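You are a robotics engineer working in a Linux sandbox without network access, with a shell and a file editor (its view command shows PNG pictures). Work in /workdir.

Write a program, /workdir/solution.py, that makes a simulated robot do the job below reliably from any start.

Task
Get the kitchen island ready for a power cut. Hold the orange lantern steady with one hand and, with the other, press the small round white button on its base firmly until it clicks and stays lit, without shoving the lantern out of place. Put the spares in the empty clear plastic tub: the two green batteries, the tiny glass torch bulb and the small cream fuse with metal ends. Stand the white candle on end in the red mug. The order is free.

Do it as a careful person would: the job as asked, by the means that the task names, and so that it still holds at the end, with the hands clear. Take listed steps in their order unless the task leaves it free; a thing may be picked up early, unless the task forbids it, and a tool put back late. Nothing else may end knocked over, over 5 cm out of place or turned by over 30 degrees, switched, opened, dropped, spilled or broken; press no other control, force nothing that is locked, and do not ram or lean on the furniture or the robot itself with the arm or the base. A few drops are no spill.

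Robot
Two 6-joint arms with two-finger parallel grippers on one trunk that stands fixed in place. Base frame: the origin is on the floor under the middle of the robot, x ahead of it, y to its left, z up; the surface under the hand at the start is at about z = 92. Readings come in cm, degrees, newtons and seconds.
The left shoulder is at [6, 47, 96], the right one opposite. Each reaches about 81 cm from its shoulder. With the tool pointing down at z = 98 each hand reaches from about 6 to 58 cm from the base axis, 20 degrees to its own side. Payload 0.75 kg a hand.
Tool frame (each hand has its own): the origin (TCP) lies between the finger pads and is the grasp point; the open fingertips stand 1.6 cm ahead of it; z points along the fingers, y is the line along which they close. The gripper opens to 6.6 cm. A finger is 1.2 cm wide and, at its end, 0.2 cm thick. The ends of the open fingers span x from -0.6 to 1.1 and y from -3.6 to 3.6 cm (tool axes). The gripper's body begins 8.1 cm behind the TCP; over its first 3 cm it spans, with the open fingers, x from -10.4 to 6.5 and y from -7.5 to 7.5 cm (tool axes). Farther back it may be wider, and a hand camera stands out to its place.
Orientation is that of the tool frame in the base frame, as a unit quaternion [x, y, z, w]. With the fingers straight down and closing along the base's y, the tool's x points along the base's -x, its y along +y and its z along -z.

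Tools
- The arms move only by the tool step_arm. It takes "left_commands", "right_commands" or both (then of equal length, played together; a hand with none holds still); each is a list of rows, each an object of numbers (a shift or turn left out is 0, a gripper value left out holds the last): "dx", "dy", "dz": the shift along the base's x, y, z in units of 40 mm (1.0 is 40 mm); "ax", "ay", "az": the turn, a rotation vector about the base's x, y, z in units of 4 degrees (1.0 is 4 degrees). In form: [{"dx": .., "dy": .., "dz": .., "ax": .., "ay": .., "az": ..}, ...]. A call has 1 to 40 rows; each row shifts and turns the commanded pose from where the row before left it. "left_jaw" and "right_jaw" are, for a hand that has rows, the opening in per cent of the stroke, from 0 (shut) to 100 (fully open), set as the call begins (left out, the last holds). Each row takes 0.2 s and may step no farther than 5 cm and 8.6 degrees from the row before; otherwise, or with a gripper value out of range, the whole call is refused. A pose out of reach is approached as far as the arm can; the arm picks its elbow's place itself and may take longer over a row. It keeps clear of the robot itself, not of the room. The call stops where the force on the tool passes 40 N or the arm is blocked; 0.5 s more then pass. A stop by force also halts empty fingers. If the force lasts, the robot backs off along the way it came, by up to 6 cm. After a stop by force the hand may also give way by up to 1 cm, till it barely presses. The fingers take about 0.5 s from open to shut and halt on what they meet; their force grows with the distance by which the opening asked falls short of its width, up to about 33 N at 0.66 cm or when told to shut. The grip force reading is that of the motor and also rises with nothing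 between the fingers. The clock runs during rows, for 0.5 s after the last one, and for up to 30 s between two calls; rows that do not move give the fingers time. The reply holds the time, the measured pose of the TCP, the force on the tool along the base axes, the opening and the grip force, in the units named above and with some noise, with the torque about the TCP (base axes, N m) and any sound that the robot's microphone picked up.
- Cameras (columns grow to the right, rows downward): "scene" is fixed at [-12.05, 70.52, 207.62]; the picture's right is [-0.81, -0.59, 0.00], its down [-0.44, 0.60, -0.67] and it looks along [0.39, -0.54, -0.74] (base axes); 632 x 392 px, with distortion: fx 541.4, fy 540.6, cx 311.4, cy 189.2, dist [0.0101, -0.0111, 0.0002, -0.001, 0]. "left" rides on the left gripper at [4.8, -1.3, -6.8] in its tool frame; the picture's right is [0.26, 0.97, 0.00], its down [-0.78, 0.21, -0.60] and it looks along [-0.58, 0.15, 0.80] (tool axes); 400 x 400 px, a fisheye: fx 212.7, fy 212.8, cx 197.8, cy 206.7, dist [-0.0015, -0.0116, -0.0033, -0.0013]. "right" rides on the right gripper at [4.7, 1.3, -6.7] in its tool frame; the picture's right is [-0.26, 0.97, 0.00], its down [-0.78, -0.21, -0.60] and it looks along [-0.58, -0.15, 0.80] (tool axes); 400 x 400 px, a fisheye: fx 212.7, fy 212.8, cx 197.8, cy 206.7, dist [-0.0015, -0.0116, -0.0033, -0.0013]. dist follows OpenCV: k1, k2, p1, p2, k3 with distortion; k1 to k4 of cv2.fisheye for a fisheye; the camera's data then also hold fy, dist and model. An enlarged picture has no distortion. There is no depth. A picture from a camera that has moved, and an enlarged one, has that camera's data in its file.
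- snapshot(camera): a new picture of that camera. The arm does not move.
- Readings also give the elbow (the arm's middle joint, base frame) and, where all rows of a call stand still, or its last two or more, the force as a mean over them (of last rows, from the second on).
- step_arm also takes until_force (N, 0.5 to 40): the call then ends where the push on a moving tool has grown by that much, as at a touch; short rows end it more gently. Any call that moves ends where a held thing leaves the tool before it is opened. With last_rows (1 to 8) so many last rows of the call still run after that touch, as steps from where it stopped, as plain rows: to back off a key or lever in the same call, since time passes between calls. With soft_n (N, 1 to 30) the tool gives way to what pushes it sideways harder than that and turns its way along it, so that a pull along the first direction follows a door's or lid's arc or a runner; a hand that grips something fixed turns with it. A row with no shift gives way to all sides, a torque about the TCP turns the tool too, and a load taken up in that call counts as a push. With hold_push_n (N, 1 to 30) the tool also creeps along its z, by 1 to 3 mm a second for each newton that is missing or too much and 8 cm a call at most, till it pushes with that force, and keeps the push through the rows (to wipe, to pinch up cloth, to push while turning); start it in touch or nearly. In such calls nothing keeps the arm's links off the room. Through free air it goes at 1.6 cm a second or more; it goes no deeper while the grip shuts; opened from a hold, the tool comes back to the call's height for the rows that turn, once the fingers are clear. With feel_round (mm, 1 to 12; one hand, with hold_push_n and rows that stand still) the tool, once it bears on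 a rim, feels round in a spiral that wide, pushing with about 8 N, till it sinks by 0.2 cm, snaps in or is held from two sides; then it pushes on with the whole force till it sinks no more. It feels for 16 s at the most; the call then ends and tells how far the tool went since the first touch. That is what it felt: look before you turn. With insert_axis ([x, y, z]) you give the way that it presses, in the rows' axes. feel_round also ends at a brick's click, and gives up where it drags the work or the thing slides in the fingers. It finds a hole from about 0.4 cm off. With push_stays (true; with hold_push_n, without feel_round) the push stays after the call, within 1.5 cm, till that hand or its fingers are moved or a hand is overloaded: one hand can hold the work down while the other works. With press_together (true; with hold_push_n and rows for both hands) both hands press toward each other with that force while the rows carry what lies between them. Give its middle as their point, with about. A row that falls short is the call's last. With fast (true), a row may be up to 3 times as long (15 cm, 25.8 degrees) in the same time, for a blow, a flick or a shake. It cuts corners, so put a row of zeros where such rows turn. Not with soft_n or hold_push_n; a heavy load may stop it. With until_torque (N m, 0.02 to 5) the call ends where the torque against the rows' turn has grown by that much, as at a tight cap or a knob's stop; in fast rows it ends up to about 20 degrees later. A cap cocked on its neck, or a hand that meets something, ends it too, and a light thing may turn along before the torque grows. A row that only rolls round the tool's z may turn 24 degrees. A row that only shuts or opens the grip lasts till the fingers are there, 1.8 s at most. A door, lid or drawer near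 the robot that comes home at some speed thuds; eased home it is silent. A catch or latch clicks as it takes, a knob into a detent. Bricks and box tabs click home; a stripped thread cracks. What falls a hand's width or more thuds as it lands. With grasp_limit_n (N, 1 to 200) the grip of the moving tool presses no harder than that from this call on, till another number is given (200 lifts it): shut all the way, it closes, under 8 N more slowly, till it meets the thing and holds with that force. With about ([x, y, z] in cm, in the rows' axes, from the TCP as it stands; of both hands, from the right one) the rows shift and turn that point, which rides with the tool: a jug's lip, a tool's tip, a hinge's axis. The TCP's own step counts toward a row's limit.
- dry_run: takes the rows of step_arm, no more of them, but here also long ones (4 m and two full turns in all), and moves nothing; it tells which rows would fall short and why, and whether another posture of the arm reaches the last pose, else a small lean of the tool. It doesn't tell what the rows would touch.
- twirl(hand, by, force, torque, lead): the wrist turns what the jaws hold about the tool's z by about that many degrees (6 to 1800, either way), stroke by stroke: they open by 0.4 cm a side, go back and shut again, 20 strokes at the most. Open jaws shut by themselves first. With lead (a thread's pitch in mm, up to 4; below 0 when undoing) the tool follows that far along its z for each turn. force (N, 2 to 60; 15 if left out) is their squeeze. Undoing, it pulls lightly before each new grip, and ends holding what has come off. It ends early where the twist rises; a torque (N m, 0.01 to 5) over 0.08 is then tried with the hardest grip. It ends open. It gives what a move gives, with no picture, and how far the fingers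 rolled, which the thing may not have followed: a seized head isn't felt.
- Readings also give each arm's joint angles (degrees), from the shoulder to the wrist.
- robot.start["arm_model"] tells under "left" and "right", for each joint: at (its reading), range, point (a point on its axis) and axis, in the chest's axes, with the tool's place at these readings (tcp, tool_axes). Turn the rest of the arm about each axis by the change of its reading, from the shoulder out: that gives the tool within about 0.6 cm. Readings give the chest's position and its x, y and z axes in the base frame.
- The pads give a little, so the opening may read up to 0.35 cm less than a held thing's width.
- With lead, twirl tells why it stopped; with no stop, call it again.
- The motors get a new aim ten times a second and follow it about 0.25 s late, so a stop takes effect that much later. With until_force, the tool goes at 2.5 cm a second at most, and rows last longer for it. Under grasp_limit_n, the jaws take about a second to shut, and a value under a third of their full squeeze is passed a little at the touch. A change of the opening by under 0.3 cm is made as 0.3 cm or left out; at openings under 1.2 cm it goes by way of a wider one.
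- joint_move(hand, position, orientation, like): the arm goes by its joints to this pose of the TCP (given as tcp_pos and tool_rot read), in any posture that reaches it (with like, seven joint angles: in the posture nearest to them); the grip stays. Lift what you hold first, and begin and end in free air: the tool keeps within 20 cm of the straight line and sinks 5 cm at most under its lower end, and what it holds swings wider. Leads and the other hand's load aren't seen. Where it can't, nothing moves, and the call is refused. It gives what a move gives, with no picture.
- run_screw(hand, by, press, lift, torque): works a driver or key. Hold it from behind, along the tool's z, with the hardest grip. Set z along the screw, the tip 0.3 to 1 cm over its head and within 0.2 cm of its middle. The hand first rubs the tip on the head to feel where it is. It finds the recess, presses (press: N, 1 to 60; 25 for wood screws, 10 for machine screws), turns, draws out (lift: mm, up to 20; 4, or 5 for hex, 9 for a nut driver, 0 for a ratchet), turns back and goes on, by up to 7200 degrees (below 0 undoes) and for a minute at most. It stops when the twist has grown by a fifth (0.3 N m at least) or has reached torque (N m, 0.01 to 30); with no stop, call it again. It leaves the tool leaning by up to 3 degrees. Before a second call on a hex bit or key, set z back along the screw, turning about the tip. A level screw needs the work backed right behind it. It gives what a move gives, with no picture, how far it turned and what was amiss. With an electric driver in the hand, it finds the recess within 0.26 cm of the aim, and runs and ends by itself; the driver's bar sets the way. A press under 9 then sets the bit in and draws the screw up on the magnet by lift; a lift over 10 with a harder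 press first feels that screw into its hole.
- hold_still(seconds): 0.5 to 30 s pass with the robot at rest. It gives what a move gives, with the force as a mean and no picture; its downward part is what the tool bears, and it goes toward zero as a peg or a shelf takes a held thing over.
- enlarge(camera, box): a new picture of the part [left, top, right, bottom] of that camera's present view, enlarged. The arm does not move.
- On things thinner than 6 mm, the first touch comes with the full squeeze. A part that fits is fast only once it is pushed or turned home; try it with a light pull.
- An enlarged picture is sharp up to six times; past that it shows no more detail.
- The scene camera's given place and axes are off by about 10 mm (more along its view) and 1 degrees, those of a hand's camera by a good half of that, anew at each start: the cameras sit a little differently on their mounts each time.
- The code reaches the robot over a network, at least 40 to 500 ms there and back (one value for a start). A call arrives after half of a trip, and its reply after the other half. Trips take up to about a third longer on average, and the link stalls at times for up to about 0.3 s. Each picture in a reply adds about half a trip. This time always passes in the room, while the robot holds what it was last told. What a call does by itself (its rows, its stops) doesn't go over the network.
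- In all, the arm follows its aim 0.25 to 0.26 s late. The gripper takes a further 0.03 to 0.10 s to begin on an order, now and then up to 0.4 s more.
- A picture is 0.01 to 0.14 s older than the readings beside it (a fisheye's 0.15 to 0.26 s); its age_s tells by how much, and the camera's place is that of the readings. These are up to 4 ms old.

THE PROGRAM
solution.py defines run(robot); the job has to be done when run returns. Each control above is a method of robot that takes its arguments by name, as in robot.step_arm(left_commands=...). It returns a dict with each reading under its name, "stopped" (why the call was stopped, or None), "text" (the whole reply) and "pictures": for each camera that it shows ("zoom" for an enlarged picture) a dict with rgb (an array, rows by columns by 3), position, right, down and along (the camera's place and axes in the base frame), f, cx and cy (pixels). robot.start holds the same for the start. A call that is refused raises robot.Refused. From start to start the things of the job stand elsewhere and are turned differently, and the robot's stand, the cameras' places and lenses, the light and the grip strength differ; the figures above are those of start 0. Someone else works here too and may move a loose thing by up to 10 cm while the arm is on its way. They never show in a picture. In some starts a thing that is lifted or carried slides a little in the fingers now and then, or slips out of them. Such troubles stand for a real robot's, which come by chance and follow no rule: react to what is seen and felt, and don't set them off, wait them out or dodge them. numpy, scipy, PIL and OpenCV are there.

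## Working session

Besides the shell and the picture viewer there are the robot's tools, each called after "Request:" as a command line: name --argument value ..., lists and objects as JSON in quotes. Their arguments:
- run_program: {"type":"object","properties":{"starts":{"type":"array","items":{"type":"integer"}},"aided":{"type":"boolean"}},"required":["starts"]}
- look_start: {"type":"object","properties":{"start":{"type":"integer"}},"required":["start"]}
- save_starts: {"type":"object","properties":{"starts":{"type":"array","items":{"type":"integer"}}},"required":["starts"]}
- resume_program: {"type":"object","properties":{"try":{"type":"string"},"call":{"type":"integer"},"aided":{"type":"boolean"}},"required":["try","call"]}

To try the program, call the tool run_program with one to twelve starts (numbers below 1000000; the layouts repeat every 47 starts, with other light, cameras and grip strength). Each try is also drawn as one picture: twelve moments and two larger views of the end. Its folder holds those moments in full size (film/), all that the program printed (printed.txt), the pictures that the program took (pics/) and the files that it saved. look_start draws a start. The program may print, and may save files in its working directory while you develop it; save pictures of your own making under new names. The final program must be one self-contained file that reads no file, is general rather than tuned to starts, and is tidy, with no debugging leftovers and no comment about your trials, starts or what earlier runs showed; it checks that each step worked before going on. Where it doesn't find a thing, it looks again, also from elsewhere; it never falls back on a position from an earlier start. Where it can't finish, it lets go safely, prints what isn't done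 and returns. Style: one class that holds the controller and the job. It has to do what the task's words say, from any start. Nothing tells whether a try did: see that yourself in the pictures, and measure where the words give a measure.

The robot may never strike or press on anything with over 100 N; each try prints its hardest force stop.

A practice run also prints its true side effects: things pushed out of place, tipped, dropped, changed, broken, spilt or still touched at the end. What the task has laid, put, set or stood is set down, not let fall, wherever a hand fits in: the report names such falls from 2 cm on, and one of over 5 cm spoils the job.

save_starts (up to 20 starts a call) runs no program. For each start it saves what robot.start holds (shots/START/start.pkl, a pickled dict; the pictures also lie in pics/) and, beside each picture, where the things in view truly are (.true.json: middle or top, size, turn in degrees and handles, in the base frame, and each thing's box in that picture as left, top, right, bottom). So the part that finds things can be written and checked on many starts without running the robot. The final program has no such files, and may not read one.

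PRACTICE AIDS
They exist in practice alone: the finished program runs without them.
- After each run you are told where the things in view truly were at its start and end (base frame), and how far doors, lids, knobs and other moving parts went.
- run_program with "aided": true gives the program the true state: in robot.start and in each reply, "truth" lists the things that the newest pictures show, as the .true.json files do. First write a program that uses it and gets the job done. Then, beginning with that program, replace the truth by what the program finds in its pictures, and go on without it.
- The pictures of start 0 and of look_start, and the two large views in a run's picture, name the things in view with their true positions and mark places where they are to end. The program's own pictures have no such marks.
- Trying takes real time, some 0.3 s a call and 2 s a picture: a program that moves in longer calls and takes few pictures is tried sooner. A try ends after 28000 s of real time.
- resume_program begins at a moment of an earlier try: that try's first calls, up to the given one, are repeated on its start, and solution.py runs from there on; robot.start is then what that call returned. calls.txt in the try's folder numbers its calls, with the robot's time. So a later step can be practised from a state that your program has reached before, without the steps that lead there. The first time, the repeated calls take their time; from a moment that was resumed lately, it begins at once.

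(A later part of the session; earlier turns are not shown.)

```bash
cd /workdir; cat src/40_ctrl.py
```

```text
# ----------------------------------------------------------------- the job

class PowerCutJob:
    """Drives both arms, keeps track of the things and does the job."""

    def __init__(self, robot):
        self.robot, self.reply = robot, robot.start
        self.random = np.random.default_rng(0)
        self.arms = [make_arm(name, robot.start) for name in ("left", "right")]
        for arm in self.arms:
            camera, (tcp, tool) = make_view(robot.start["pictures"][arm.name]), self.read_pose(arm)
            arm.lens, arm.lens_axes = (camera.position - tcp) @ tool, tool.T @ camera.axes
        self.scene_error = np.zeros(6)
        self.chart = np.zeros(CHART_SHAPE, np.float32)
        self.edge = WORK_LOW[0]
        self.things, self.last_seen = [], {}

    # -- readings

    def call(self, control, **arguments):
        reply = getattr(self.robot, control)(**arguments)
        if "left_tcp_pos" in reply:
            self.reply = reply
        return reply

    def other(self, arm):
        return self.arms[arm is self.arms[0]]

    def width(self, arm):
        return self.reply[f"{arm.name}_width"]

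    def force(self, arm):
        return np.array(self.reply[f"{arm.name}_ft_force"])

    def read_pose(self, arm):
        return (np.array(self.reply[f"{arm.name}_tcp_pos"]),
                Rotation.from_quat(self.reply[f"{arm.name}_tool_rot"]).as_matrix())

    def read_joints(self, arm, pose=None):
        """The motors' angles, refined by the tool's pose, which reads more finely."""
        q = np.array(self.reply[f"{arm.name}_joint angles"])[arm.joints] * arm.sense
        fine = inverse(arm, *(pose or self.read_pose(arm)), np.sign(q[4]))
        return fine if np.abs(fine - q).max() < 1.0 else q

    def joints(self, arm):
        return self.read_joints(arm) + arm.offsets

    def pose(self, arm, q=None):
        """The best estimate of the tool's true pose."""
        tcp, tool = forward(arm, self.joints(arm) if q is None else q)
        return tcp + arm.slip[:3], turn(arm.slip[3:]) @ tool

    def solve(self, arm, tcp, tool, branch):
        return inverse(arm, tcp - arm.slip[:3], turn(-arm.slip[3:]) @ tool, branch)

    # -- moving

    def send(self, arm, aims, rest=1, **options):
        """Leads the aim through some joint angles, the first of which it is at."""
        tcp, tool = forward(arm, np.array(aims))
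        steps = np.hstack([np.diff(tcp, axis=0), turn_between(tool[:-1], tool[1:])]) if len(aims) > 1 else []
        rows = []
        for step in steps:
            parts = int(max(length(step[:3]) / 4.8, length(step[3:]) / 8.3)) + 1
            rows += [dict(zip(("dx", "dy", "dz", "ax", "ay", "az"), (step / 4 / parts).tolist()))] * parts
        rows += [{"dx": 0.0}] * rest
        for first in range(0, len(rows), 40):
            reply = self.call("step_arm", **{f"{arm.name}_commands": rows[first:first + 40]}, **options)
            if reply["stopped"]:
                raise Setback(f"the {arm.name} arm was stopped: {reply['stopped']}")
        return reply

    def aim_for(self, arm, q):
        """The aim that brings the soft joints to a posture, against their friction and the arm's burden."""
        return q - arm.offsets + trail(arm, q, arm.way) + joint_torques(arm, q, arm.burden) / STIFFNESS

    def drive(self, arm, path, pace=2.8, **options):
        """Follows a path of joint angles through free air at some cm a row."""
        last = turned = self.joints(arm)
        aims = [self.aim_for(arm, last)]
        for goal in path:
            tcp, tool = forward(arm, np.linspace(last, goal, 9))
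            extent = max(length(np.diff(tcp, axis=0)).sum(), length(turn_between(tool[:-1], tool[1:])).sum() / 2.4,
                         np.abs(goal - last).max() / 2.8)
            for q in np.linspace(last, goal, int(extent / pace) + 2)[1:]:
                clear = np.abs(q - turned) > 0.08
                arm.way, turned = np.where(clear, np.sign(q - turned), arm.way), np.where(clear, q, turned)
                aims.append(self.aim_for(arm, q))
            last = goal
        self.send(arm, aims, **options)
        arm.aim = self.aim_for(arm, self.joints(arm))

    def calibrate_friction(self, arm):
        """Rocks all joints a little and sets the leads by the motion that is lost on turning back."""
        middle, lost = self.joints(arm), []
        for way in (1, -1, 1):
            goal = middle + way * np.array([1.2, -1.8, 2.0, 2.0, 2.0, 2.0])
            self.drive(arm, [goal], pace=0.7)
            lost.append((goal - self.joints(arm)) / (trail(arm, middle, arm.way) - trail(arm, middle, -arm.way)))
        arm.friction = np.clip(0.9 * arm.friction * (1 + np.mean(lost[1:], axis=0)), 0.2, 1.6)

    def shift_aim(self, arm, aim):
        """Moves an arm's aim, whether or not the joints can follow."""
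        aims, arm.aim = np.linspace(arm.aim, aim, 4), aim
        return self.send(arm, aims, rest=2)

    def bear(self, arm, force, q):
        """Makes the fingertips exert a force on what they touch, at a posture."""
        change = joint_torques(arm, q, force - arm.burden)
        arm.way, arm.burden = np.where(np.abs(change) > 0.02, np.sign(change), arm.way), force
        self.shift_aim(arm, self.aim_for(arm, q))

    def line(self, arm, q, tcp, tool, count=None):
        """Joint angles along the straight way from a posture to a tool pose."""
        start, facing = self.pose(arm, q)
        swing = turn_between(facing, tool)
        count = count or int(max(length(tcp - start), length(swing) / 3)) + 1
        share = np.linspace(0, 1, count + 1)[1:, None]
        return self.solve(arm, start + share * (tcp - start), turn(share * swing) @ facing, np.sign(q[4]))

    def glide(self, arm, tcp, tool=None, pace=1.0, within=0.15):
        """Moves the tool straight to a pose and corrects what the soft joints leave over."""
        tool = self.pose(arm)[1] if tool is None else tool
        for _ in range(4):
            here = self.joints(arm)
            path = self.line(arm, here, tcp, tool)
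            if np.abs(np.diff(np.vstack([here, path]), axis=0)).max() > 25:
                raise Setback(f"the {arm.name} arm cannot move straight there")
            self.drive(arm, path, pace)
            reached, facing = self.pose(arm)
            if length(reached - tcp) < within and length(turn_between(facing, tool)) < 8 * within:
                break

    def set_jaw(self, arm, opening, force=200):
        """Opens or shuts a gripper and gives the width it comes to."""
        self.send(arm, [self.joints(arm)], rest=6 if force < 200 else 3, grasp_limit_n=force,
                  **{f"{arm.name}_jaw": float(np.clip(100 * opening / STROKE, 0, 100))})
        arm.opening = self.width(arm)
        return arm.opening

    # -- planning

    def solids(self, arm, without=(), surface=True):
        """All that an arm has to keep clear of."""
        other = self.other(arm)
        return arm_solids(other, self.joints(other)) + [MAST] + [worktop] * surface + self.standing(without)

    def standing(self, without=()):
        """The solids that stand on the worktop."""
        return [back_of_worktop(self.edge)] + [solid for thing in self.besides(without) for solid in thing_solids(thing)]

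    def besides(self, without):
        return [thing for thing in self.things if not any(thing is left_out for left_out in without)]

    def gap(self, arm, q, solids, opening=None):
        """The least gap that postures leave to the solids and to the arm itself, with another opening or as the hand is."""
        load = arm.held.spheres if arm.held and opening is None else None
        centres, radii = arm_spheres(arm, q, arm.opening if opening is None else opening, load)
        return np.minimum(clearance(centres, radii, solids), own_gap(arm, q, centres, radii) + 1.5)

    def route(self, arm, goal, margin=2.5):
        """A clear path of straight legs in joint space, or None."""
        start, solids = self.joints(arm), self.solids(arm)
        ends = np.array([start, goal])
        end_tcps, end_gaps = forward(arm, ends)[0], self.gap(arm, ends, solids)

        def clear(a, b):
            q = np.linspace(a, b, int(np.abs(b - a).max() / 2.5) + 3)
            tcp = forward(arm, q)[0]
            away = length(tcp[:, None] - end_tcps)
            needed = np.minimum(margin, (end_gaps - 0.3 + 0.12 * away).min(1))
            inward = np.minimum(self.edge + 4 if arm.held else 10, (end_tcps[:, 0] - 2 + 0.1 * away).min(1))
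            upward = np.minimum(TOP + 11, (end_tcps[:, 2] - 1.5 + 0.15 * away).min(1))
            return bool((tcp[:, 0] > inward).all() and (tcp[:, 2] > upward).all() and (self.gap(arm, q, solids) > needed).all())

        if clear(start, goal):
            return [goal]
        weights = np.array([2.0, 1.5, 1.2, 0.5, 0.7, 0.3])
        for spread in (12, 25, 45):
            vias = start + self.random.random((500, 1)) * (goal - start) + self.random.normal(0, spread, (500, 6)) / weights
            vias = vias[comfort(arm, vias) > 0]
            vias = vias[self.gap(arm, vias, solids) > margin]
            vias = vias[np.argsort(length(weights * (vias - start)) + length(weights * (vias - goal)))][:70]
            reached, reaching = [], []
            for via in vias:
                out, back = clear(start, via), clear(via, goal)
                if out and back:
                    return [via, goal]
                reached, reaching = reached + [via] * out, reaching + [via] * back
            for a in reached[:6]:
                for b in reaching[:6]:
                    if clear(a, b):
                        return [a, b, goal]
        return None

    def travel(self, arm, goal, path=None):
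        """Moves an arm to a posture by a clear way."""
        path = path or self.route(arm, goal)
        if path is None:
            raise Setback(f"the {arm.name} arm has no clear way")
        self.drive(arm, path)
        if np.abs(self.joints(arm) - goal).max() > 8:
            motor = goal - arm.offsets
            tcp, tool = forward(arm, motor)
            self.call("joint_move", hand=arm.name, position=tcp.tolist(),
                      orientation=Rotation.from_matrix(tool).as_quat().tolist(),
                      like=np.insert(motor * arm.sense, 2, 0).tolist())

    def postures(self, arm, tcp, tool):
        """For each tool pose, the more comfortable of the wrist's two postures, and its comfort."""
        both = np.array([self.solve(arm, tcp, tool, branch) for branch in (1, -1)])
        ease = comfort(arm, both)
        bent_down = (ease[0] > 3) & (np.abs(both[0, ..., 3]) < 125) | (ease[0] >= ease[1])
        return np.where(bent_down[..., None], both[0], both[1]), np.where(bent_down, ease[0], ease[1])

    def reach_costs(self, arm, tcp, tool, back, strength=0.0):
        """The postures on the straight way to tool poses from a little back, and what their joint angles cost.

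        With strength, a bent elbow is worth more: a stretched arm cannot tell force from friction.
        """
        q = self.postures(arm, tcp, tool)[0]
        way = np.array([q] + [self.solve(arm, tcp + share * back, tool, np.sign(q[:, 4])) for share in (0.2, 0.55, 1)])
        ease = np.where(np.abs(np.diff(way, axis=0)).max((0, 2)) < 25, comfort(arm, way).min(0), -1)
        costs = 1.5 * np.exp(-np.abs(ease) / 5) + strength * np.exp((40 - q[:, 2]) / 12) + 0.5 * (q[:, 4] < 0)
        return way, np.where(ease > 0, costs, np.inf)

    def with_gaps(self, arm, way, costs, solids, opening, most=2000):
        """Adds what the closeness of the solids costs. Only the cheapest ways are checked, the others are ruled out."""
        total = costs
        for postures, count in ((way[:1], most), (way, most // 8)):
            tried = np.argsort(total)[:min(count, np.isfinite(total).sum())]
            gap, total = self.gap(arm, postures[:, tried], solids, opening).min(0), np.full(len(costs), np.inf)
            total[tried] = np.where(gap > 0.25, costs[tried] + 5 * np.exp(-np.abs(gap) / 0.7), np.inf)
        return total

    def effort(self, arm, q):
        """A small cost for postures far from the present one."""
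        return np.abs(q - self.joints(arm)) @ [1, 1, 1, 1, 1, 0.6] / 100 + (q[..., 4] * self.joints(arm)[4] < 0)

    def rest_posture(self, arm):
        """The folded posture that hides least of the worktop from the scene camera."""
        swings = np.sign(arm.shoulder[1]) * np.arange(-15, 91, 15)
        postures = np.array([[swing, -35, 95, 0, 100, 0] for swing in swings], float)
        camera = self.robot.start["pictures"]["scene"]["position"]
        rays = unit(plane_grid(WORK_LOW, (WORK_HIGH - WORK_LOW).astype(int) // 4, cell=4).reshape(-1, 3) - camera)
        centres, radii = arm_spheres(arm, postures, STROKE)
        miss = length(np.cross((centres - camera)[:, :, None], rays)) - radii[:, None]
        return postures[np.argmin((miss < 2).any(1).sum(1) + np.abs(swings) / 15)]

    def park(self, arm):
        goal = self.rest_posture(arm)
        if np.abs(self.joints(arm) - goal).max() > 12:
            self.travel(arm, goal)
```

```bash
cd /workdir; cat src/50_see.py src/60_track.py src/70_carry.py src/99_run.py
```

```text
    # -- seeing

    def mask_arms(self, view, own=None, showing_load=False):
        """Marks the robot's arms as hiding the room, then takes the view's colour balance."""
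        for arm in self.arms:
            q = self.joints(arm)
            load = arm.held.spheres if arm.held and not showing_load else np.zeros((0, 4))
            centres, radii = arm_spheres(arm, q, arm.opening, load)
            if arm is own:
                tcp, tool = self.pose(arm)
                for side in (-1, 1):
                    paint(view.seen, project(view, tcp + finger_outline(side, arm.opening) @ tool.T), 0)
                first = len(radii) - len(load)
                centres, radii = np.vstack([centres[:8], centres[first:]]), np.r_[radii[:8], radii[first:]]
            for centre, radius in zip(centres, radii + 0.6 * (arm is not own)):
                if unit(centre - view.position) @ view.axes[:, 2] > 0.3:
                    paint(view.seen, project(view, ring(centre, centre - view.position, 1.15 * radius, 12)), 0)
        if view.model == "fisheye":
            rows, cols = np.indices(view.seen.shape)
            off_centre = np.hypot(cols - view.centre[0], rows - view.centre[1])
            view.seen[(off_centre > view.focal[0]) | (rows > view.centre[1] + 0.58 * view.focal[1])] = 0
        view.seen = grow(view.seen, -2)
        view.white = worktop_colour(view)
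        return view

    def scene_picture(self, picture):
        return moved(make_view(picture), self.scene_error)

    def scene_view(self, points, detail=0.09):
        """One view of some points, joined from enlargements that resolve detail cm."""
        whole = self.scene_picture(self.robot.start["pictures"]["scene"])
        size = np.array(whole.rgb.shape[1::-1])
        zoom = np.clip(np.median(length(points - whole.position)) / whole.focal[0] / detail, 1.2, 5.8)
        pixels = np.clip(project(whole, points.reshape(-1, 3)), 0, size - 1)
        pixels = pixels[((pixels > 0) & (pixels < size - 1)).all(1)]
        if not len(pixels):
            return None
        tile, low, high = size / zoom, pixels.min(0) - 2, pixels.max(0) + 2
        tiles = []
        for top in spaced(low[1], high[1], tile[1]):
            row = pixels[(pixels[:, 1] >= top) & (pixels[:, 1] <= top + tile[1]), 0]
            for left in spaced(row.min() - 2, row.max() + 2, tile[0]) if len(row) else ():
                corner = np.clip([left, top], 0, size - tile)
                box = np.round(np.r_[corner, corner + tile]).astype(int).tolist()
                tiles.append(self.scene_picture(self.call("enlarge", camera="scene", box=box)["pictures"]["zoom"]))
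        return self.mask_arms(tiles[0] if len(tiles) == 1 else mosaic(tiles, whole))

    def hand_picture(self, arm, picture):
        """A hand camera's picture, placed where the camera is thought to be."""
        view = make_view(picture)
        read_tool = view.axes @ arm.lens_axes.T
        view.motors = self.read_joints(arm, (view.position - read_tool @ arm.lens, read_tool))
        tcp, tool = self.pose(arm, view.motors + arm.offsets)
        view.position, view.axes = tcp + tool @ (arm.lens + arm.lens_error), tool @ arm.lens_axes
        view.arm, view.points = arm, None
        return self.mask_arms(view, arm)

    def tool_of(self, view):
        """The tool's pose, from the pose of its camera."""
        tool = view.axes @ view.arm.lens_axes.T
        return view.position - tool @ (view.arm.lens + view.arm.lens_error), tool

    def learn_pose(self, view):
        """Refits an arm's joint offsets to all its registered views, and keeps what the newest leaves over."""
        arm = view.arm
        arm.fixes.append((view.motors, *self.tool_of(view)))
        motors, tcps, tools = (np.array(part) for part in zip(*arm.fixes))

        def misfit(offsets):
            tcp, tool = forward(arm, motors + offsets)
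            return np.hstack([tcps - tcp, turn_between(tool, tools)])

        arm.offsets = least_squares(lambda offsets: np.r_[(misfit(offsets) / POSE_SPREAD).ravel(), offsets / JOINT_SPREAD],
                                    arm.offsets, loss="soft_l1").x
        arm.slip = misfit(arm.offsets)[-1]

    def extend_chart(self, view):
        """Adds what a view shows of the grain where the chart has none yet."""
        found = grain(view)
        if found is not None:
            window, points, _, pattern, _ = found
            steep = length((points - view.position)[..., :2]) < (view.position[2] - TOP) * (2.2 if view.model is None else 1.2)
            self.chart[window] = np.where((self.chart[window] == 0) & steep, pattern, self.chart[window])

    def snap(self, arm):
        """Takes a hand picture and, where the chart allows, corrects the hand's pose by it."""
        view = self.hand_picture(arm, self.call("snapshot", camera=arm.name)["pictures"][arm.name])
        fixed = register(self.chart, view, 1.0 if len(arm.fixes) > 2 else 2.5)
        if fixed is None:
            return view
        self.learn_pose(fixed)
        if fixed.position[2] > TOP + 14:
            self.extend_chart(fixed)
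        return fixed

    def vantage(self, arm, point, distance, toward=-UP, slant=30, without=()):
        """A posture from which the hand camera sees a point well, looking roughly along toward, or None."""
        count = 2500
        rays = unit(toward + self.random.normal(0, np.radians(slant) / 1.5, (count, 3)))
        beside_fingers = unit(arm.lens_axes @ [0, -0.42, 1])
        tools = frame(rays, self.random.normal(size=(count, 3))) @ frame(beside_fingers, [0, 1.0, 0]).T
        lenses = point - rays * distance * self.random.uniform(0.9, 1.25, (count, 1))
        q, ease = self.postures(arm, lenses - tools @ arm.lens, tools)
        cost = length(rays - toward) * 60 / slant + self.effort(arm, q) + 0.1 * np.maximum(12 - ease, 0)
        solids = self.solids(arm, without, surface=False)
        for i in [i for i in np.argsort(cost) if ease[i] > 2][:150]:
            sight = np.linspace(point - 2.5 * rays[i], lenses[i], 25)
            if clearance(sight, 0, solids) > 0.7 and self.gap(arm, q[i], self.solids(arm)) > 3:
                return q[i]
        return None

    def look_at(self, arm, point, distance, **options):
        """Brings a hand camera to see a point and takes a picture, or gives None."""
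        for _ in range(2):
            posture = self.vantage(arm, point, distance, **options)
            path = None if posture is None else self.route(arm, posture)
            if path is not None:
                self.travel(arm, posture, path)
                return self.snap(arm)
        return None

    # -- the first survey

    def survey(self):
        """Charts the worktop and calibrates the cameras. Gives the views that were taken."""
        glimpses = [self.hand_picture(arm, self.robot.start["pictures"][arm.name]) for arm in self.arms]
        for arm in self.arms:
            folded = self.rest_posture(arm)
            self.drive(arm, [np.r_[self.joints(arm)[0], folded[1:]], folded])
        scene = self.scene_view(plane_grid(WORK_LOW, (WORK_HIGH - WORK_LOW).astype(int) // 2 + 1, cell=2))
        self.extend_chart(scene)
        self.edge = front_edge(self.chart)
        self.things = [thing for thing in [self.detect("lantern", [scene])] if thing]
        views = [register(self.chart, view, 3.0) for view in glimpses]
        for arm, glimpse, first in zip(self.arms, glimpses, views[:]):
            if first is not None:
                self.learn_pose(first)
            own = [glimpse]
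            for inward, aside in ((18, 42), (17, 22), (9, 6)):
                spot = at_height([self.edge + inward, aside * np.sign(arm.shoulder[1])], 0)
                own.append(self.look_at(arm, spot, 30))
            self.calibrate_friction(arm)
            self.park(arm)
            own = [view for view in own if view is not None]
            self.calibrate_lens(arm, own)
            views += own[1:]
        return self.calibrate_scene(scene, [view for view in views if view is not None and view.points is not None])

    def calibrate_lens(self, arm, views):
        """Finds where the hand camera truly sits on its hand."""
        for _ in range(3):
            in_tool = [SimpleNamespace(**{**vars(view), "position": arm.lens, "axes": arm.lens_axes}) for view in views]
            error = camera_offset(in_tool, arm.opening)
            if error is not None:
                arm.lens_error = error
                return
            spot = at_height([self.edge + 8, arm.shoulder[1] * self.random.uniform(0.7, 1.1)], 0)
            views = views + [view for view in [self.look_at(arm, spot, 18)] if view is not None]
        raise Setback(f"the {arm.name} camera does not show the fingertips")

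    def calibrate_scene(self, scene, views):
        """Fits the scene camera's pose to the hand views, redraws the chart and gives all views anew."""
        picks = [np.linspace(0, len(view.points) - 1, 40).astype(int) for view in views]

        def placed(values):
            camera, result = moved(scene, values[:6]), []
            for i, view in enumerate(views):
                arm, first = view.arm, 6 + 6 * (view.arm is self.arms[1])
                tcp, tool = forward(arm, view.motors + values[first:first + 6])
                rays = (view.points[picks[i]] - scene.position) @ scene.axes @ camera.axes.T
                lens = SimpleNamespace(**{**vars(view), "position": tcp + tool @ (arm.lens + arm.lens_error),
                                          "axes": tool @ arm.lens_axes})
                result.append((moved(lens, values[18 + 6 * i:24 + 6 * i]),
                               camera.position + rays * (TOP - camera.position[2]) / rays[:, 2:]))
            return result

        spread = np.r_[np.ones(6), JOINT_SPREAD, JOINT_SPREAD, np.tile(POSE_SPREAD, len(views))]

        def misfit(values):
            errors = [project(view, points) - view.pixels[pick] for (view, points), pick in zip(placed(values), picks)]
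            return np.r_[np.ravel(errors) / 0.7, values / spread]

        start = np.r_[np.zeros(6), self.arms[0].offsets, self.arms[1].offsets, np.zeros(6 * len(views))]
        values = least_squares(misfit, start, method="lm", x_scale=spread, max_nfev=12 * len(start)).x
        self.scene_error = values[:6]
        scene, views = moved(scene, values[:6]), [view for view, _ in placed(values)]
        self.chart[:] = 0
        for arm in self.arms:
            arm.fixes = []
        for view in [scene] + views:
            self.extend_chart(view)
        for view in views:
            self.learn_pose(view)
        self.edge = front_edge(self.chart)
        return [scene] + views

    # -- keeping track of the things

    def known(self, kind):
        """The first thing of a kind that is known and not yet where it belongs, or None."""
        return next((thing for thing in self.things if thing.kind.endswith(kind) and not thing.home), None)

    def unhidden(self, views, without=(), point=None):
        """Views in which the known things, or those in front of a point, count as unseen."""
        return [hiding(view, [thing for thing in self.besides(without) if point is None or thing.kind == "battery"
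                              or length(thing.centre - view.position) < length(point - view.position) + 3])
                for view in views]

    def detect(self, kind, views, point=None, reach=13.0, without=()):
        """Finds a thing of a kind, besides the known ones, near a point or anywhere. Gives None if there is none."""
        low, high = np.array([self.edge - 1, WORK_LOW[1]]), np.array([self.edge + FREE_DEPTH + 4, WORK_HIGH[1]])
        if point is not None:
            low, high = np.maximum(low, point[:2] - reach), np.minimum(high, point[:2] + reach)
        taken = [cylinder(*on(thing, part[:2]), part[2]) for thing in self.besides(without) for part in SHAPES[thing.kind]]
        if not views or (high - low).min() < 1:
            return None
        views = self.unhidden(views, without)
        thing = likeliest(kind, views, low, high, lambda spots: clearance(spots[..., None, :], 0, taken) > 0.4, self.random)
        if thing is None or thing.score < ENOUGH[kind]:
            return None
        if kind == "lantern" and facing_evidence(thing, views) < 0:
            thing.yaw = wrap(thing.yaw + 180)
        return thing

    def take_stock(self, views):
        """Finds all things in the views of the survey."""
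        self.things = []
        for kind in ("lantern", "mug", "battery", "battery", "tub", "candle", "fuse", "bulb"):
            self.things += [thing for thing in [self.detect(kind, views)] if thing]

    def review(self, view=None):
        """Notes where a tall thing has been moved to, by a view or a new one of the scene camera."""
        view = view or self.mask_arms(self.scene_picture(self.call("snapshot", camera="scene")["pictures"]["scene"]))
        for thing in self.things:
            if thing.kind in ("lantern", "mug", "battery") and not thing.home:
                if settle(thing, [view], 0.5, self.random).score < 0.6 * ENOUGH[thing.kind]:
                    found = self.detect(thing.kind, [view], thing.centre, without=[thing])
                    if found and found.score > 1.25 * ENOUGH[thing.kind] and length(found.centre - thing.centre) > 2.5:
                        thing.centre, thing.yaw = found.centre, found.yaw

    def obtain(self, kind):
        """A thing of a kind that is yet to be dealt with. If none is known it is searched for, ever more widely."""
        last, views = self.last_seen.get(kind), []
        spots = [] if last is None else [last] * 2
        spots += [at_height([self.edge + self.random.uniform(8, 22), y], 0) for y in (20, -5, 42, -30, -50, 8, -18, 30)]
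        for count, spot in enumerate(spots):
            if self.known(kind):
                break
            near = last if count < 2 else None
            for arm in sorted(self.arms, key=lambda arm: length(arm.shoulder - spot))[:1 + (count == 1)]:
                self.park(self.other(arm))
                toward = unit(spot - arm.shoulder + self.random.normal(0, 25, 3) - 90 * UP)
                views += [view for view in [self.look_at(arm, spot, 27, toward=toward)] if view]
            if count in (0, 2):
                self.park(arm)
                corner, size = (WORK_LOW, WORK_HIGH - WORK_LOW) if near is None else (near[:2] - 13, np.full(2, 26))
                views += [view for view in [self.scene_view(plane_grid(corner, size.astype(int) // 2 + 1, cell=2))] if view]
            found = [self.detect(shape, views, near) for shape in SHAPES if shape.endswith(kind) and shape in ENOUGH]
            self.things += sorted(filter(None, found), key=lambda thing: ENOUGH[thing.kind] - thing.score)[:1]
        if not self.known(kind):
            raise Setback(f"no {kind} is to be seen")
        return self.known(kind)

    def forget(self, thing, where=None):
        self.things = self.besides([thing])
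        self.last_seen[thing.kind.split()[-1]] = thing.centre if where is None else at_height(where, 0)

    def confirm(self, thing, view, leniency=0.85):
        """Corrects a thing's pose by a close view. It is a setback if it is not there any more."""
        inside = [other for other in self.things if other.home] if thing.kind == "tub" else []
        views = self.unhidden([view], [thing] + inside, thing.centre)
        found = settle(thing, views, 0.7, self.random)
        if found.score > leniency * ENOUGH[thing.kind] and length(found.centre - thing.centre) < 2.5:
            thing.centre, thing.yaw = found.centre, found.yaw
            return
        found = self.detect(thing.kind, [view], thing.centre, without=[thing] + inside)
        if found:
            thing.centre, thing.yaw = found.centre, found.yaw
            raise Setback(f"the {thing.kind} has moved")
        self.forget(thing)
        raise Setback(f"the {thing.kind} is not where it was")

    # -- picking and placing

    def tub_places(self, kind, count):
        """Random poses for a spare in the tub, and what each costs."""
        tub, small = self.obtain("tub"), kind in ("fuse", "bulb")
        drop = 0.15 + 3.8 * self.random.random(count) ** 3
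        facings = about(2, self.random.uniform(0, 360, count)) @ turn(small * self.random.normal(0, 12, (count, 3)))
        centres, radii = thing_spheres(kind)
        lowest = ((centres @ np.swapaxes(facings, 1, 2))[..., 2] - radii).min(1) if small else 0
        origins = on(tub, np.c_[self.random.uniform(-4, 4, (count, 2)), TUB_FLOOR + drop - lowest])
        room = room_for(kind, origins - (drop - 0.15)[:, None] * UP, facings, self.standing()[1:])
        costs = (0.4 if small else 3) * drop + 3 * (drop > 1.6) + 4 * np.exp(-np.abs(room) / 0.5)
        return origins, facings, np.where(room > 0.25, costs, np.inf), (TUB_HEIGHT + 2.5 - drop[:, None]) * UP

    def mug_places(self, kind, count):
        """Random poses for the candle on its foot in the mug, and what each costs."""
        facings = about(2, self.random.uniform(0, 360, count)) @ about(1, -90)
        origins = self.obtain("mug").centre + (MUG_FLOOR - 0.15) * UP - facings @ SHAPES[kind][0][0]
        return origins, facings, np.zeros(count), np.tile(10.5 * UP, (count, 1))

    def worktop_places(self, kind, count, taker=None):
        """Random poses for a thing on the free worktop, best where an arm can take it easily, and what each costs."""
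        origins = np.c_[self.edge + self.random.uniform(6, 22, count), self.random.uniform(-45, 45, count), np.full(count, TOP + 0.1)]
        facings = about(2, self.random.uniform(0, 360, count))
        room = room_for(kind, origins, facings, self.standing() + [lambda p: p[..., 0] - self.edge + 1])
        costs = 6 * np.exp(-np.abs(room) / 3)
        if taker:
            costs += np.maximum(length(origins - taker.shoulder) - 45, 0) / 2
            costs += 2 - 2 * np.abs(np.sum(facings[..., 0] * unit(origins - taker.shoulder), axis=1))
        return origins, facings, np.where(room > 2, costs, np.inf), np.tile(7 * UP, (count, 1))

    def near_worktop(self, arm, point, without=()):
        """What an arm has to keep clear of when its fingertips go down to a point of the worktop."""
        return self.solids(arm, without, surface=False) + [eased(worktop, point)]

    def rate_places(self, arm, kind, tcps, tools, places, costs):
        """For grasps paired with places: the postures on the way there and the costs."""
        origins, facings, own_costs, back = places
        way, reach = self.reach_costs(arm, origins + np.einsum("...ij,...j", facings, tcps), facings @ tools, back)
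        return way, costs + own_costs + reach

    def plan_pick(self, arm, thing, places, count=20000):
        """The cheapest grasp from which a thing can be put at one of some places: its cost, TCP, tool and posture."""
        tcps, tools, costs = grasps(thing.kind, self.random, count)
        turned = about(2, thing.yaw) @ tools
        taking, reach = self.reach_costs(arm, on(thing, tcps), turned, -7 * turned[..., 2])
        self.things, things = self.besides([thing]), self.things
        putting, costs = self.rate_places(arm, thing.kind, tcps, tools, places(thing.kind, count), costs + reach)
        costs = self.with_gaps(arm, putting, costs, self.solids(arm, surface=False) + [low_worktop], GRIPS[thing.kind][0] + 1)
        costs = self.with_gaps(arm, taking, costs, self.solids(arm, surface=False) + [low_worktop], GRIPS[thing.kind][1])
        self.things = things
        best = costs.argmin()
        return costs[best], arm, tcps[best], tools[best], taking[-1, best]


def run(robot):
    PowerCutJob(robot).run()
```

```bash
cd /workdir; cat dev/harness.py dev/aid.py dev/truth.py dev/data.py dev/evalfind.py dev/exp_lantern1.py dev/lastpics.py; echo ------; cat solution.py | head -80; ls runs
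```

```text
"""Development only: records every call, and replays records."""
import pickle, sys, time, traceback, contextlib, numpy as np
np.set_printoptions(suppress=True,linewidth=200,precision=2)
class Recorder:
    def __init__(s,robot): s._r=robot; s.start=robot.start; s.Refused=robot.Refused; s.log=[('start',{},robot.start)]; s.t=0
    def __getattr__(s,name):
        if name[0]=='_': raise AttributeError(name)
        def call(**k):
            try: r=getattr(s._r,name)(**k)
            except s.Refused as e: s.log.append((name,k,{'refused':str(e)})); print('   REFUSED',name,e); raise
            s.log.append((name,k,r)); s.t=r.get('time',s.t)
            if r.get('stopped'): print('   STOPPED',len(s.log)-1,r['stopped'])
            for a in r:
                if 'sound' in a or 'hear' in a: print('   SOUND',len(s.log)-1,a,r[a])
            return r
        return call
class End(BaseException): pass
class Replay:
    class Refused(Exception): pass
    def __init__(s,run,stop=None): s.log=pickle.load(open(run+'/log.pkl','rb')); s.start=s.log[0][2]; s.n=0; s.stop=stop or len(s.log)
    def __getattr__(s,name):
        if name[0]=='_': raise AttributeError(name)
        def call(**k):
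            s.n+=1
            if s.n>=min(s.stop,len(s.log)): raise End('end')
            n,kk,r=s.log[s.n]
            if n!=name: raise End(f'diverged at {s.n}: {name} vs {n}')
            if 'refused' in r: raise s.Refused(r['refused'])
            return r
        return call
def main(robot,body):
    rec=Recorder(robot); t0=time.time()
    with open('log.txt','w',buffering=1) as f, contextlib.redirect_stdout(f):
        try: body(rec)
        except Exception: traceback.print_exc(file=f); err=traceback.format_exc()[-300:]
        else: err=''
        print('real time',round(time.time()-t0),'cpu',round(time.process_time()))
    pickle.dump(rec.log,open('log.pkl','wb'))
    if err: print(err)
from job import *
KINDS={'wind-up lantern':'lantern','torch battery':'battery','food tub':'tub','torch bulb':'bulb','cartridge fuse':'fuse','household candle':'candle','red mug':'mug','juice glass':'glass'}
def from_truth(T):
    out=[]
    for t in T:
        k=KINDS.get(t['name'])
        if not k: continue
        c=np.array(t['centre'],float); yaw=t['yaw']
        if k=='mug': c=c-heading(yaw)*1.95
        if k in('bulb','fuse','candle'): yaw+=90
        th=make_thing(k,c,yaw); th.z=c[2]; th.tilt=t.get('tilt'); out.append(th)
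    return out
import json,os
def things(s):
    T=[]
    for c in ('scene','left','right'):
        f=f'/workdir/shots/{s}/pics/000_{c}.true.json'
        if not os.path.exists(f): continue
        for t in json.load(open(f))['things']:
            if not any(u['name']==t['name'] and u['centre']==t['centre'] for u in T): T.append(t)
    return T
import sys,pickle,glob,re; sys.path.insert(0,'/workdir/dev')
from job import *
import truth, aid
np.set_printoptions(precision=2,suppress=True,linewidth=200)
def load(pattern='runs/*/survey.pkl'):
    for f in sorted(glob.glob('/workdir/'+pattern)):
        s=int(re.search(r'start(\d+)',f).group(1)); D=pickle.load(open(f,'rb'))
        yield s,D,aid.from_truth(truth.things(s%47))
def crop(v,p,r,size=160):
    c=project(v,p); h=r*v.focal[0]/length(p-v.position)
    if not np.isfinite(c).all() or sample(v.seen,c[None])[0]<0.5: return None
    M=np.array([[size/2/h,0,size/2-c[0]*size/2/h],[0,size/2/h,size/2-c[1]*size/2/h]])
    return cv2.warpAffine(np.clip(v.rgb,0,255).astype(np.uint8),M,(size,size),flags=cv2.INTER_CUBIC)
def sheet(ims,cols,out='/tmp/a.png'):
    from PIL import Image
    ims=list(ims)
    while len(ims)%cols: ims.append(np.zeros_like(ims[0]))
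    Image.fromarray(np.vstack([np.hstack(ims[i:i+cols]) for i in range(0,len(ims),cols)])).save(out)
def draw(v,t,im,parts=None):
    for part in parts or LOOKS[t.kind]:
        eye=(v.position-t.centre)@about(2,t.yaw)
        P,_,sh=silhouette(np.array(part[2],float),np.array(part[3],float),part[4],eye[None],TUB_STRAIGHT*(t.kind=='tub'))
        for p in project(v,on(t,P[0]))[sh[0]>0]: cv2.circle(im,tuple(np.round(np.clip(p,-999,9999)*16).astype(int).tolist()),8,(0,255,255),-1,cv2.LINE_AA,4)
def shown(v,t,p,r,size,parts=None):
    im=np.clip(v.rgb,0,255).astype(np.uint8); draw(v,t,im,parts)
    return crop(SimpleNamespace(**{**vars(v),'rgb':im}),p,r,size)
import sys,time; sys.path.insert(0,'/workdir/dev')
from data import *
mode=sys.argv[1] if len(sys.argv)>1 else 'all'
rnd=np.random.default_rng(0)
for s,D,T in load(sys.argv[2] if len(sys.argv)>2 else 'runs/*/survey.pkl'):
    views={'all':D['views'],'scene':D['views'][:1],'hand':D['views'][1:]}[mode]; e=max(D['edge'],29); known=[]; out=''; t0=time.time()
    for k in 'lantern','mug','battery','battery','tub','candle','fuse','bulb':
        vs=[hiding(v,known) for v in views]
        free=lambda p:np.all([np.ones(p.shape[:-1],bool)]+[x(p)>0.5 for t in known for x in thing_solids(t)],axis=0)
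        C=candidates(k,vs,np.array([e-1,-62]),np.array([e+31,62]),free,rnd)
        if not C: out+=f' {k[:3]} NONE'; continue
        c=C[0]; known.append(c); ev=''
        if k=='lantern':
            x=facing_evidence(c,vs); ev=f' ev{abs(x):.1f}'
            if x<0: c.yaw+=180
        second=max([u.score for u in C if length(u.centre-c.centre)>(9 if k=='candle' else 3)]+[0])
        tt=[t for t in T if t.kind==k and length(t.centre-c.centre)<(4 if k=='candle' else 1.6)]
        if tt:
            per={'tub':90,'fuse':180,'candle':180,'bulb':180,'battery':1}.get(k,360); dy=(c.yaw-tt[0].yaw+per/2)%per-per/2
            out+=f' {k[:3]} {c.score:.2f}/{second:.2f} {length(c.centre-tt[0].centre):.1f}'+(f' YAW{dy:.0f}' if abs(dy)>6 else '')+ev
        else: out+=f' {k[:3]} WRONG {c.score:.2f}@{c.centre[0]-e:.0f},{c.centre[1]:.0f}'
    print(f'{s:2d} {time.time()-t0:.0f}s',out)
import sys; sys.path.insert(0,'/workdir/dev')
from job import *
import harness, pickle, aid
class J(PowerCutJob):
    def find_lantern(s,scene):
        s.things=aid.from_truth(s.robot.start['truth']); s.lantern=[t for t in s.things if t.kind=='lantern'][0]
    def tell(s,what=''):
        r=s.call('snapshot',camera='scene'); T=r['truth']
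        print('  truth',what,[(t['centre'],t.get('yaw'),t.get('tilt')) for t in T if 'lantern' in t['name'] and 'crank' not in t['name']], [ {k:v for k,v in t.items() if k not in('name','centre')} for t in T if 'switch' in t['name']])
    def exp(s):
        L=s.lantern; rnd=s.random; best=None
        normal=heading(L.yaw-90); button=on(L,BUTTON)
        for holder in s.arms:
            presser=s.other(holder); n=1500
            tools=about(2,L.yaw)@about(0,rnd.uniform(-90,90,n))@about(1,rnd.uniform(-70,70,n))@DOWN@about(2,180*rnd.integers(0,2,n))
            tcp=on(L,[0,0,BAR])-0.3*tools[...,2]
            q,pre,cost=s.assess(holder,tcp,tools,-5*tools[...,2],s.solids(holder),4.0); i=cost.argmin()
            if not np.isfinite(cost[i]): continue
            z=unit(-normal+rnd.normal(0,0.5,(n,3))); z=z[z@-normal>0.57]; pt=frame(z,rnd.normal(size=z.shape)); ptcp=button-pt@TIP
            solids=s.solids(presser,[L])+[eased(x,button) for x in thing_solids(L)]+arm_solids(holder,q[i])
            q2,pre2,c2=s.assess(presser,ptcp,pt,3*normal,solids,0); c2=c2+2*(1+z@normal); j=c2.argmin()
            print(holder.name,cost[i],c2[j],q[i],q2[j],z[j]@normal)
            if np.isfinite(c2[j]) and (best is None or cost[i]+c2[j]<best[0]): best=(cost[i]+c2[j],holder,tcp[i],tools[i],pre[i],ptcp[j],pt[j],pre2[j])
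        _,holder,tcp,tool,pre,ptcp,pt,pre2=best; presser=s.other(holder)
        print('tool',tool)
        s.set_jaw(holder,4.0); s.travel(holder,pre); v=s.snap(holder); print('reg',v.points is not None)
        s.glide(holder,tcp,tool); s.snap(holder); print('width',s.set_jaw(holder,0)); s.tell('gripped')
        p0=s.pose(holder)[0]
        for k in range(8):
            s.nudge(holder,0.4*UP); print('lift',0.4*(k+1),s.pose(holder)[0]-p0,s.force(holder),s.width(holder))
        s.tell('lifted')
        for k in range(8):
            s.nudge(holder,-0.4*UP); print('lower',3.2-0.4*(k+1),s.pose(holder)[0]-p0,s.force(holder))
        s.tell('down')
        s.set_jaw(presser,0); s.travel(presser,pre2); v=s.snap(presser); print('reg',v.points is not None)
        s.glide(presser,ptcp+0.5*normal,pt); v=s.snap(presser); print('reg',v.points is not None)
        for k in range(8):
            s.nudge(holder,-0.4*UP); print('push',0.4*(k+1),s.pose(holder)[0]-p0,s.force(holder))
            if s.force(holder)[2]>22: break
        s.tell('pushed')
        for k in range(20):
            r=s.nudge(presser,-0.25*normal); print('press',0.25*(k+1),(s.pose(presser)[0]-ptcp)@about(2,L.yaw),s.force(presser)@about(2,L.yaw),s.pose(holder)[0]-p0,s.force(holder))
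            if 'click' in r['text'] or r['stopped'] or (s.pose(presser)[0]-ptcp)@normal<-2.0: print(list(r),r['text'][:900]); break
        s.tell('pressed')
        s.nudge(presser,3*normal);s.nudge(presser,3*normal); s.snap(presser); s.tell('released')
        s.nudge(holder,2*UP); s.set_jaw(holder,4.0); s.glide(holder,tcp-6*tool[:,2],tool); s.tell('end')
        s.scene_view(on(L,[[0,0,0],[0,0,26]]))
def body(robot):
    j=J(robot); j.survey()
    print('scene',j.scene_error,'edge',j.edge,[(a.lens_error,a.offsets,a.slip) for a in j.arms])
    for v in j.views: v.cues={}
    pickle.dump(dict(views=j.views,chart=j.chart.astype(np.float16),edge=j.edge,arms=j.arms,scene_error=j.scene_error),open('survey.pkl','wb'))
    j.exp()
def run(robot): harness.main(robot,body)
import sys,pickle; sys.path.insert(0,'/workdir/dev')
import numpy as np, cv2
from PIL import Image
n=int(sys.argv[1]); rows=[]
for run in sys.argv[2:]:
    log=pickle.load(open(run+'/log.pkl','rb'))
    P=[(i,k['camera'],list(r['pictures'].values())[0]['rgb']) for i,(m,k,r) in enumerate(log) if m in('snapshot','enlarge') and k['camera']!='scene'][-n:]
    ims=[cv2.putText(p.copy(),f'{i}{c[0]}',(2,16),0,0.6,(0,255,0),2) for i,c,p in P]
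    rows+=ims+[np.zeros((400,400,3),np.uint8)]*(n-len(ims))
c=min(5,len(rows)) if n>2 else 4
while len(rows)%c: rows.append(np.zeros((400,400,3),np.uint8))
Image.fromarray(np.vstack([np.hstack(rows[i:i+c]) for i in range(0,len(rows),c)])).save('/tmp/a.png')
------
import sys; sys.path.insert(0,'/workdir/dev')
from job import *
import harness, pickle, aid
class J(PowerCutJob):
    def find_lantern(s,scene):
        s.things=aid.from_truth(s.robot.start['truth']); s.lantern=[t for t in s.things if t.kind=='lantern'][0]
    def tell(s,what=''):
        r=s.call('snapshot',camera='scene'); T=r['truth']
        print('  truth',what,[(t['centre'],t.get('yaw'),t.get('tilt')) for t in T if 'wind-up' in t['name']], [t['now'] for t in T if 'switch' in t['name']])
        for t in aid.from_truth(T):
            if t.kind=='lantern': s.lantern.centre,s.lantern.yaw=t.centre,t.yaw
    def blob(s,v):
        L=s.lantern; g=np.arange(-2.5,2.5,0.05); P=np.stack(np.broadcast_arrays(g[:,None],-6.25,4.5+g[None]),-1)
        px=project(v,on(L,P)); t=sample(tones(v),px); m=((t[...,1]<0.3)&(sample(v.seen,px)>0.9)).astype(np.uint8)
        n,lab,st,c=cv2.connectedComponentsWithStats(m); k=1+np.argmin(length(c[1:]-50)+100*(st[1:,4]<300))
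        print('blob',(c[k][::-1]-50)*0.05,st[k,4]*0.0025); d=(c[k][::-1]-50)*0.05
        return on(L,BUTTON+[d[0],0,d[1]])
    def exp(s):
        L=s.lantern; rnd=s.random; best=None
        normal=heading(L.yaw-90); button=on(L,BUTTON)
        for holder in s.arms:
            presser=s.other(holder); n=2500
            tools=about(2,L.yaw)@about(0,rnd.uniform(-90,90,n))@about(1,rnd.uniform(-70,70,n))@DOWN@about(2,180*rnd.integers(0,2,n))
            tcp=on(L,[0,0,BAR])-0.3*tools[...,2]
            q,pre,cost=s.assess(holder,tcp,tools,-5*tools[...,2],s.solids(holder),4.0); cost=cost+4*np.exp(-(q[:,2]-40)/15)+2*np.abs(tools[:,2,1]); i=cost.argmin()
            if not np.isfinite(cost[i]): continue
            z=unit(-normal+rnd.normal(0,0.5,(n,3))); z=z[z@-normal>0.57]; pt=frame(z,rnd.normal(size=z.shape)); ptcp=button-pt@TIP
            solids=s.solids(presser,[L])+[eased(x,button) for x in thing_solids(L)]+arm_solids(holder,q[i])
            q2,pre2,c2=s.assess(presser,ptcp,pt,3*normal,solids,0); c2=c2+2*(1+z@normal)+8*np.maximum(0.1-pt[...,0]@-normal,0)+4*np.exp(-(q2[:,2]-40)/15); j=c2.argmin()
            print(holder.name,cost[i],c2[j],q[i],q2[j],z[j]@normal)
            if np.isfinite(c2[j]) and (best is None or cost[i]+c2[j]<best[0]): best=(cost[i]+c2[j],holder,tcp[i],tools[i],pre[i],ptcp[j],pt[j],pre2[j])
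        _,holder,tcp,tool,pre,ptcp,pt,pre2=best; presser=s.other(holder)
        print('tool',tool[:,2])
        s.set_jaw(holder,4.0); s.travel(holder,pre); v=s.snap(holder); print('reg',v.points is not None)
        s.glide(holder,tcp,tool); print('width',s.set_jaw(holder,0)); s.tell('gripped')
        p0,R0=s.pose(holder); q0=s.joints(holder)
        def rep(w): print(w,s.pose(holder)[0]-p0,turn_between(R0,s.pose(holder)[1]),'dq',s.joints(holder)-q0,s.force(holder))
        s.set_jaw(presser,0); s.travel(presser,pre2); v=s.snap(presser); print('reg',v.points is not None)
        for f in (6,12,17):
            s.bear(holder,-f*UP,q0); rep(('push',f))
        s.tell('pushed'); normal=heading(L.yaw-90)
        v=s.snap(presser); button=s.blob(v); ptcp=button-pt@TIP
        def tip(): p,R=s.pose(presser); return (p+R@TIP-button)@about(2,L.yaw)
        s.glide(presser,ptcp+1.0*normal,pt); print('friction',holder.friction,presser.friction,tip())
        for k in range(26):
            t=tip(); r=s.nudge(presser,about(2,L.yaw)@[-0.6*t[0],0.25,-0.6*t[2]])
            print('press',k,tip(),s.force(presser)@about(2,L.yaw),s.pose(holder)[0]-p0)
            if tip()[1]>0 and k%2: s.tell()
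            if tip()[1]>1.6 or r['stopped']: break
        s.snap(presser)
        s.nudge(presser,3*normal)
        s.glide(presser,ptcp+4*normal,pt); s.snap(presser); s.tell('released')
        s.bear(holder,0*UP,q0); s.set_jaw(holder,4.0); s.glide(holder,tcp-6*tool[:,2],tool); s.tell('end')
        s.scene_view(on(L,[[0,0,0],[0,0,26]]))
def body(robot):
    j=J(robot); j.survey()
    print('scene',j.scene_error,'edge',j.edge)
    for v in j.views: v.cues={}
    pickle.dump(dict(views=j.views,chart=j.chart.astype(np.float16),edge=j.edge,arms=j.arms,scene_error=j.scene_error),open('survey.pkl','wb'))
    j.exp()
def run(robot): harness.main(robot,body)
002_start1
004_start4
005_start4
006_start4
007_start1
007_start25
008_start0
008_start2
009_start1
009_start10
009_start25
010_start1
011_start15
011_start20
011_start28
012_start18
012_start5
013_start0
013_start11
```

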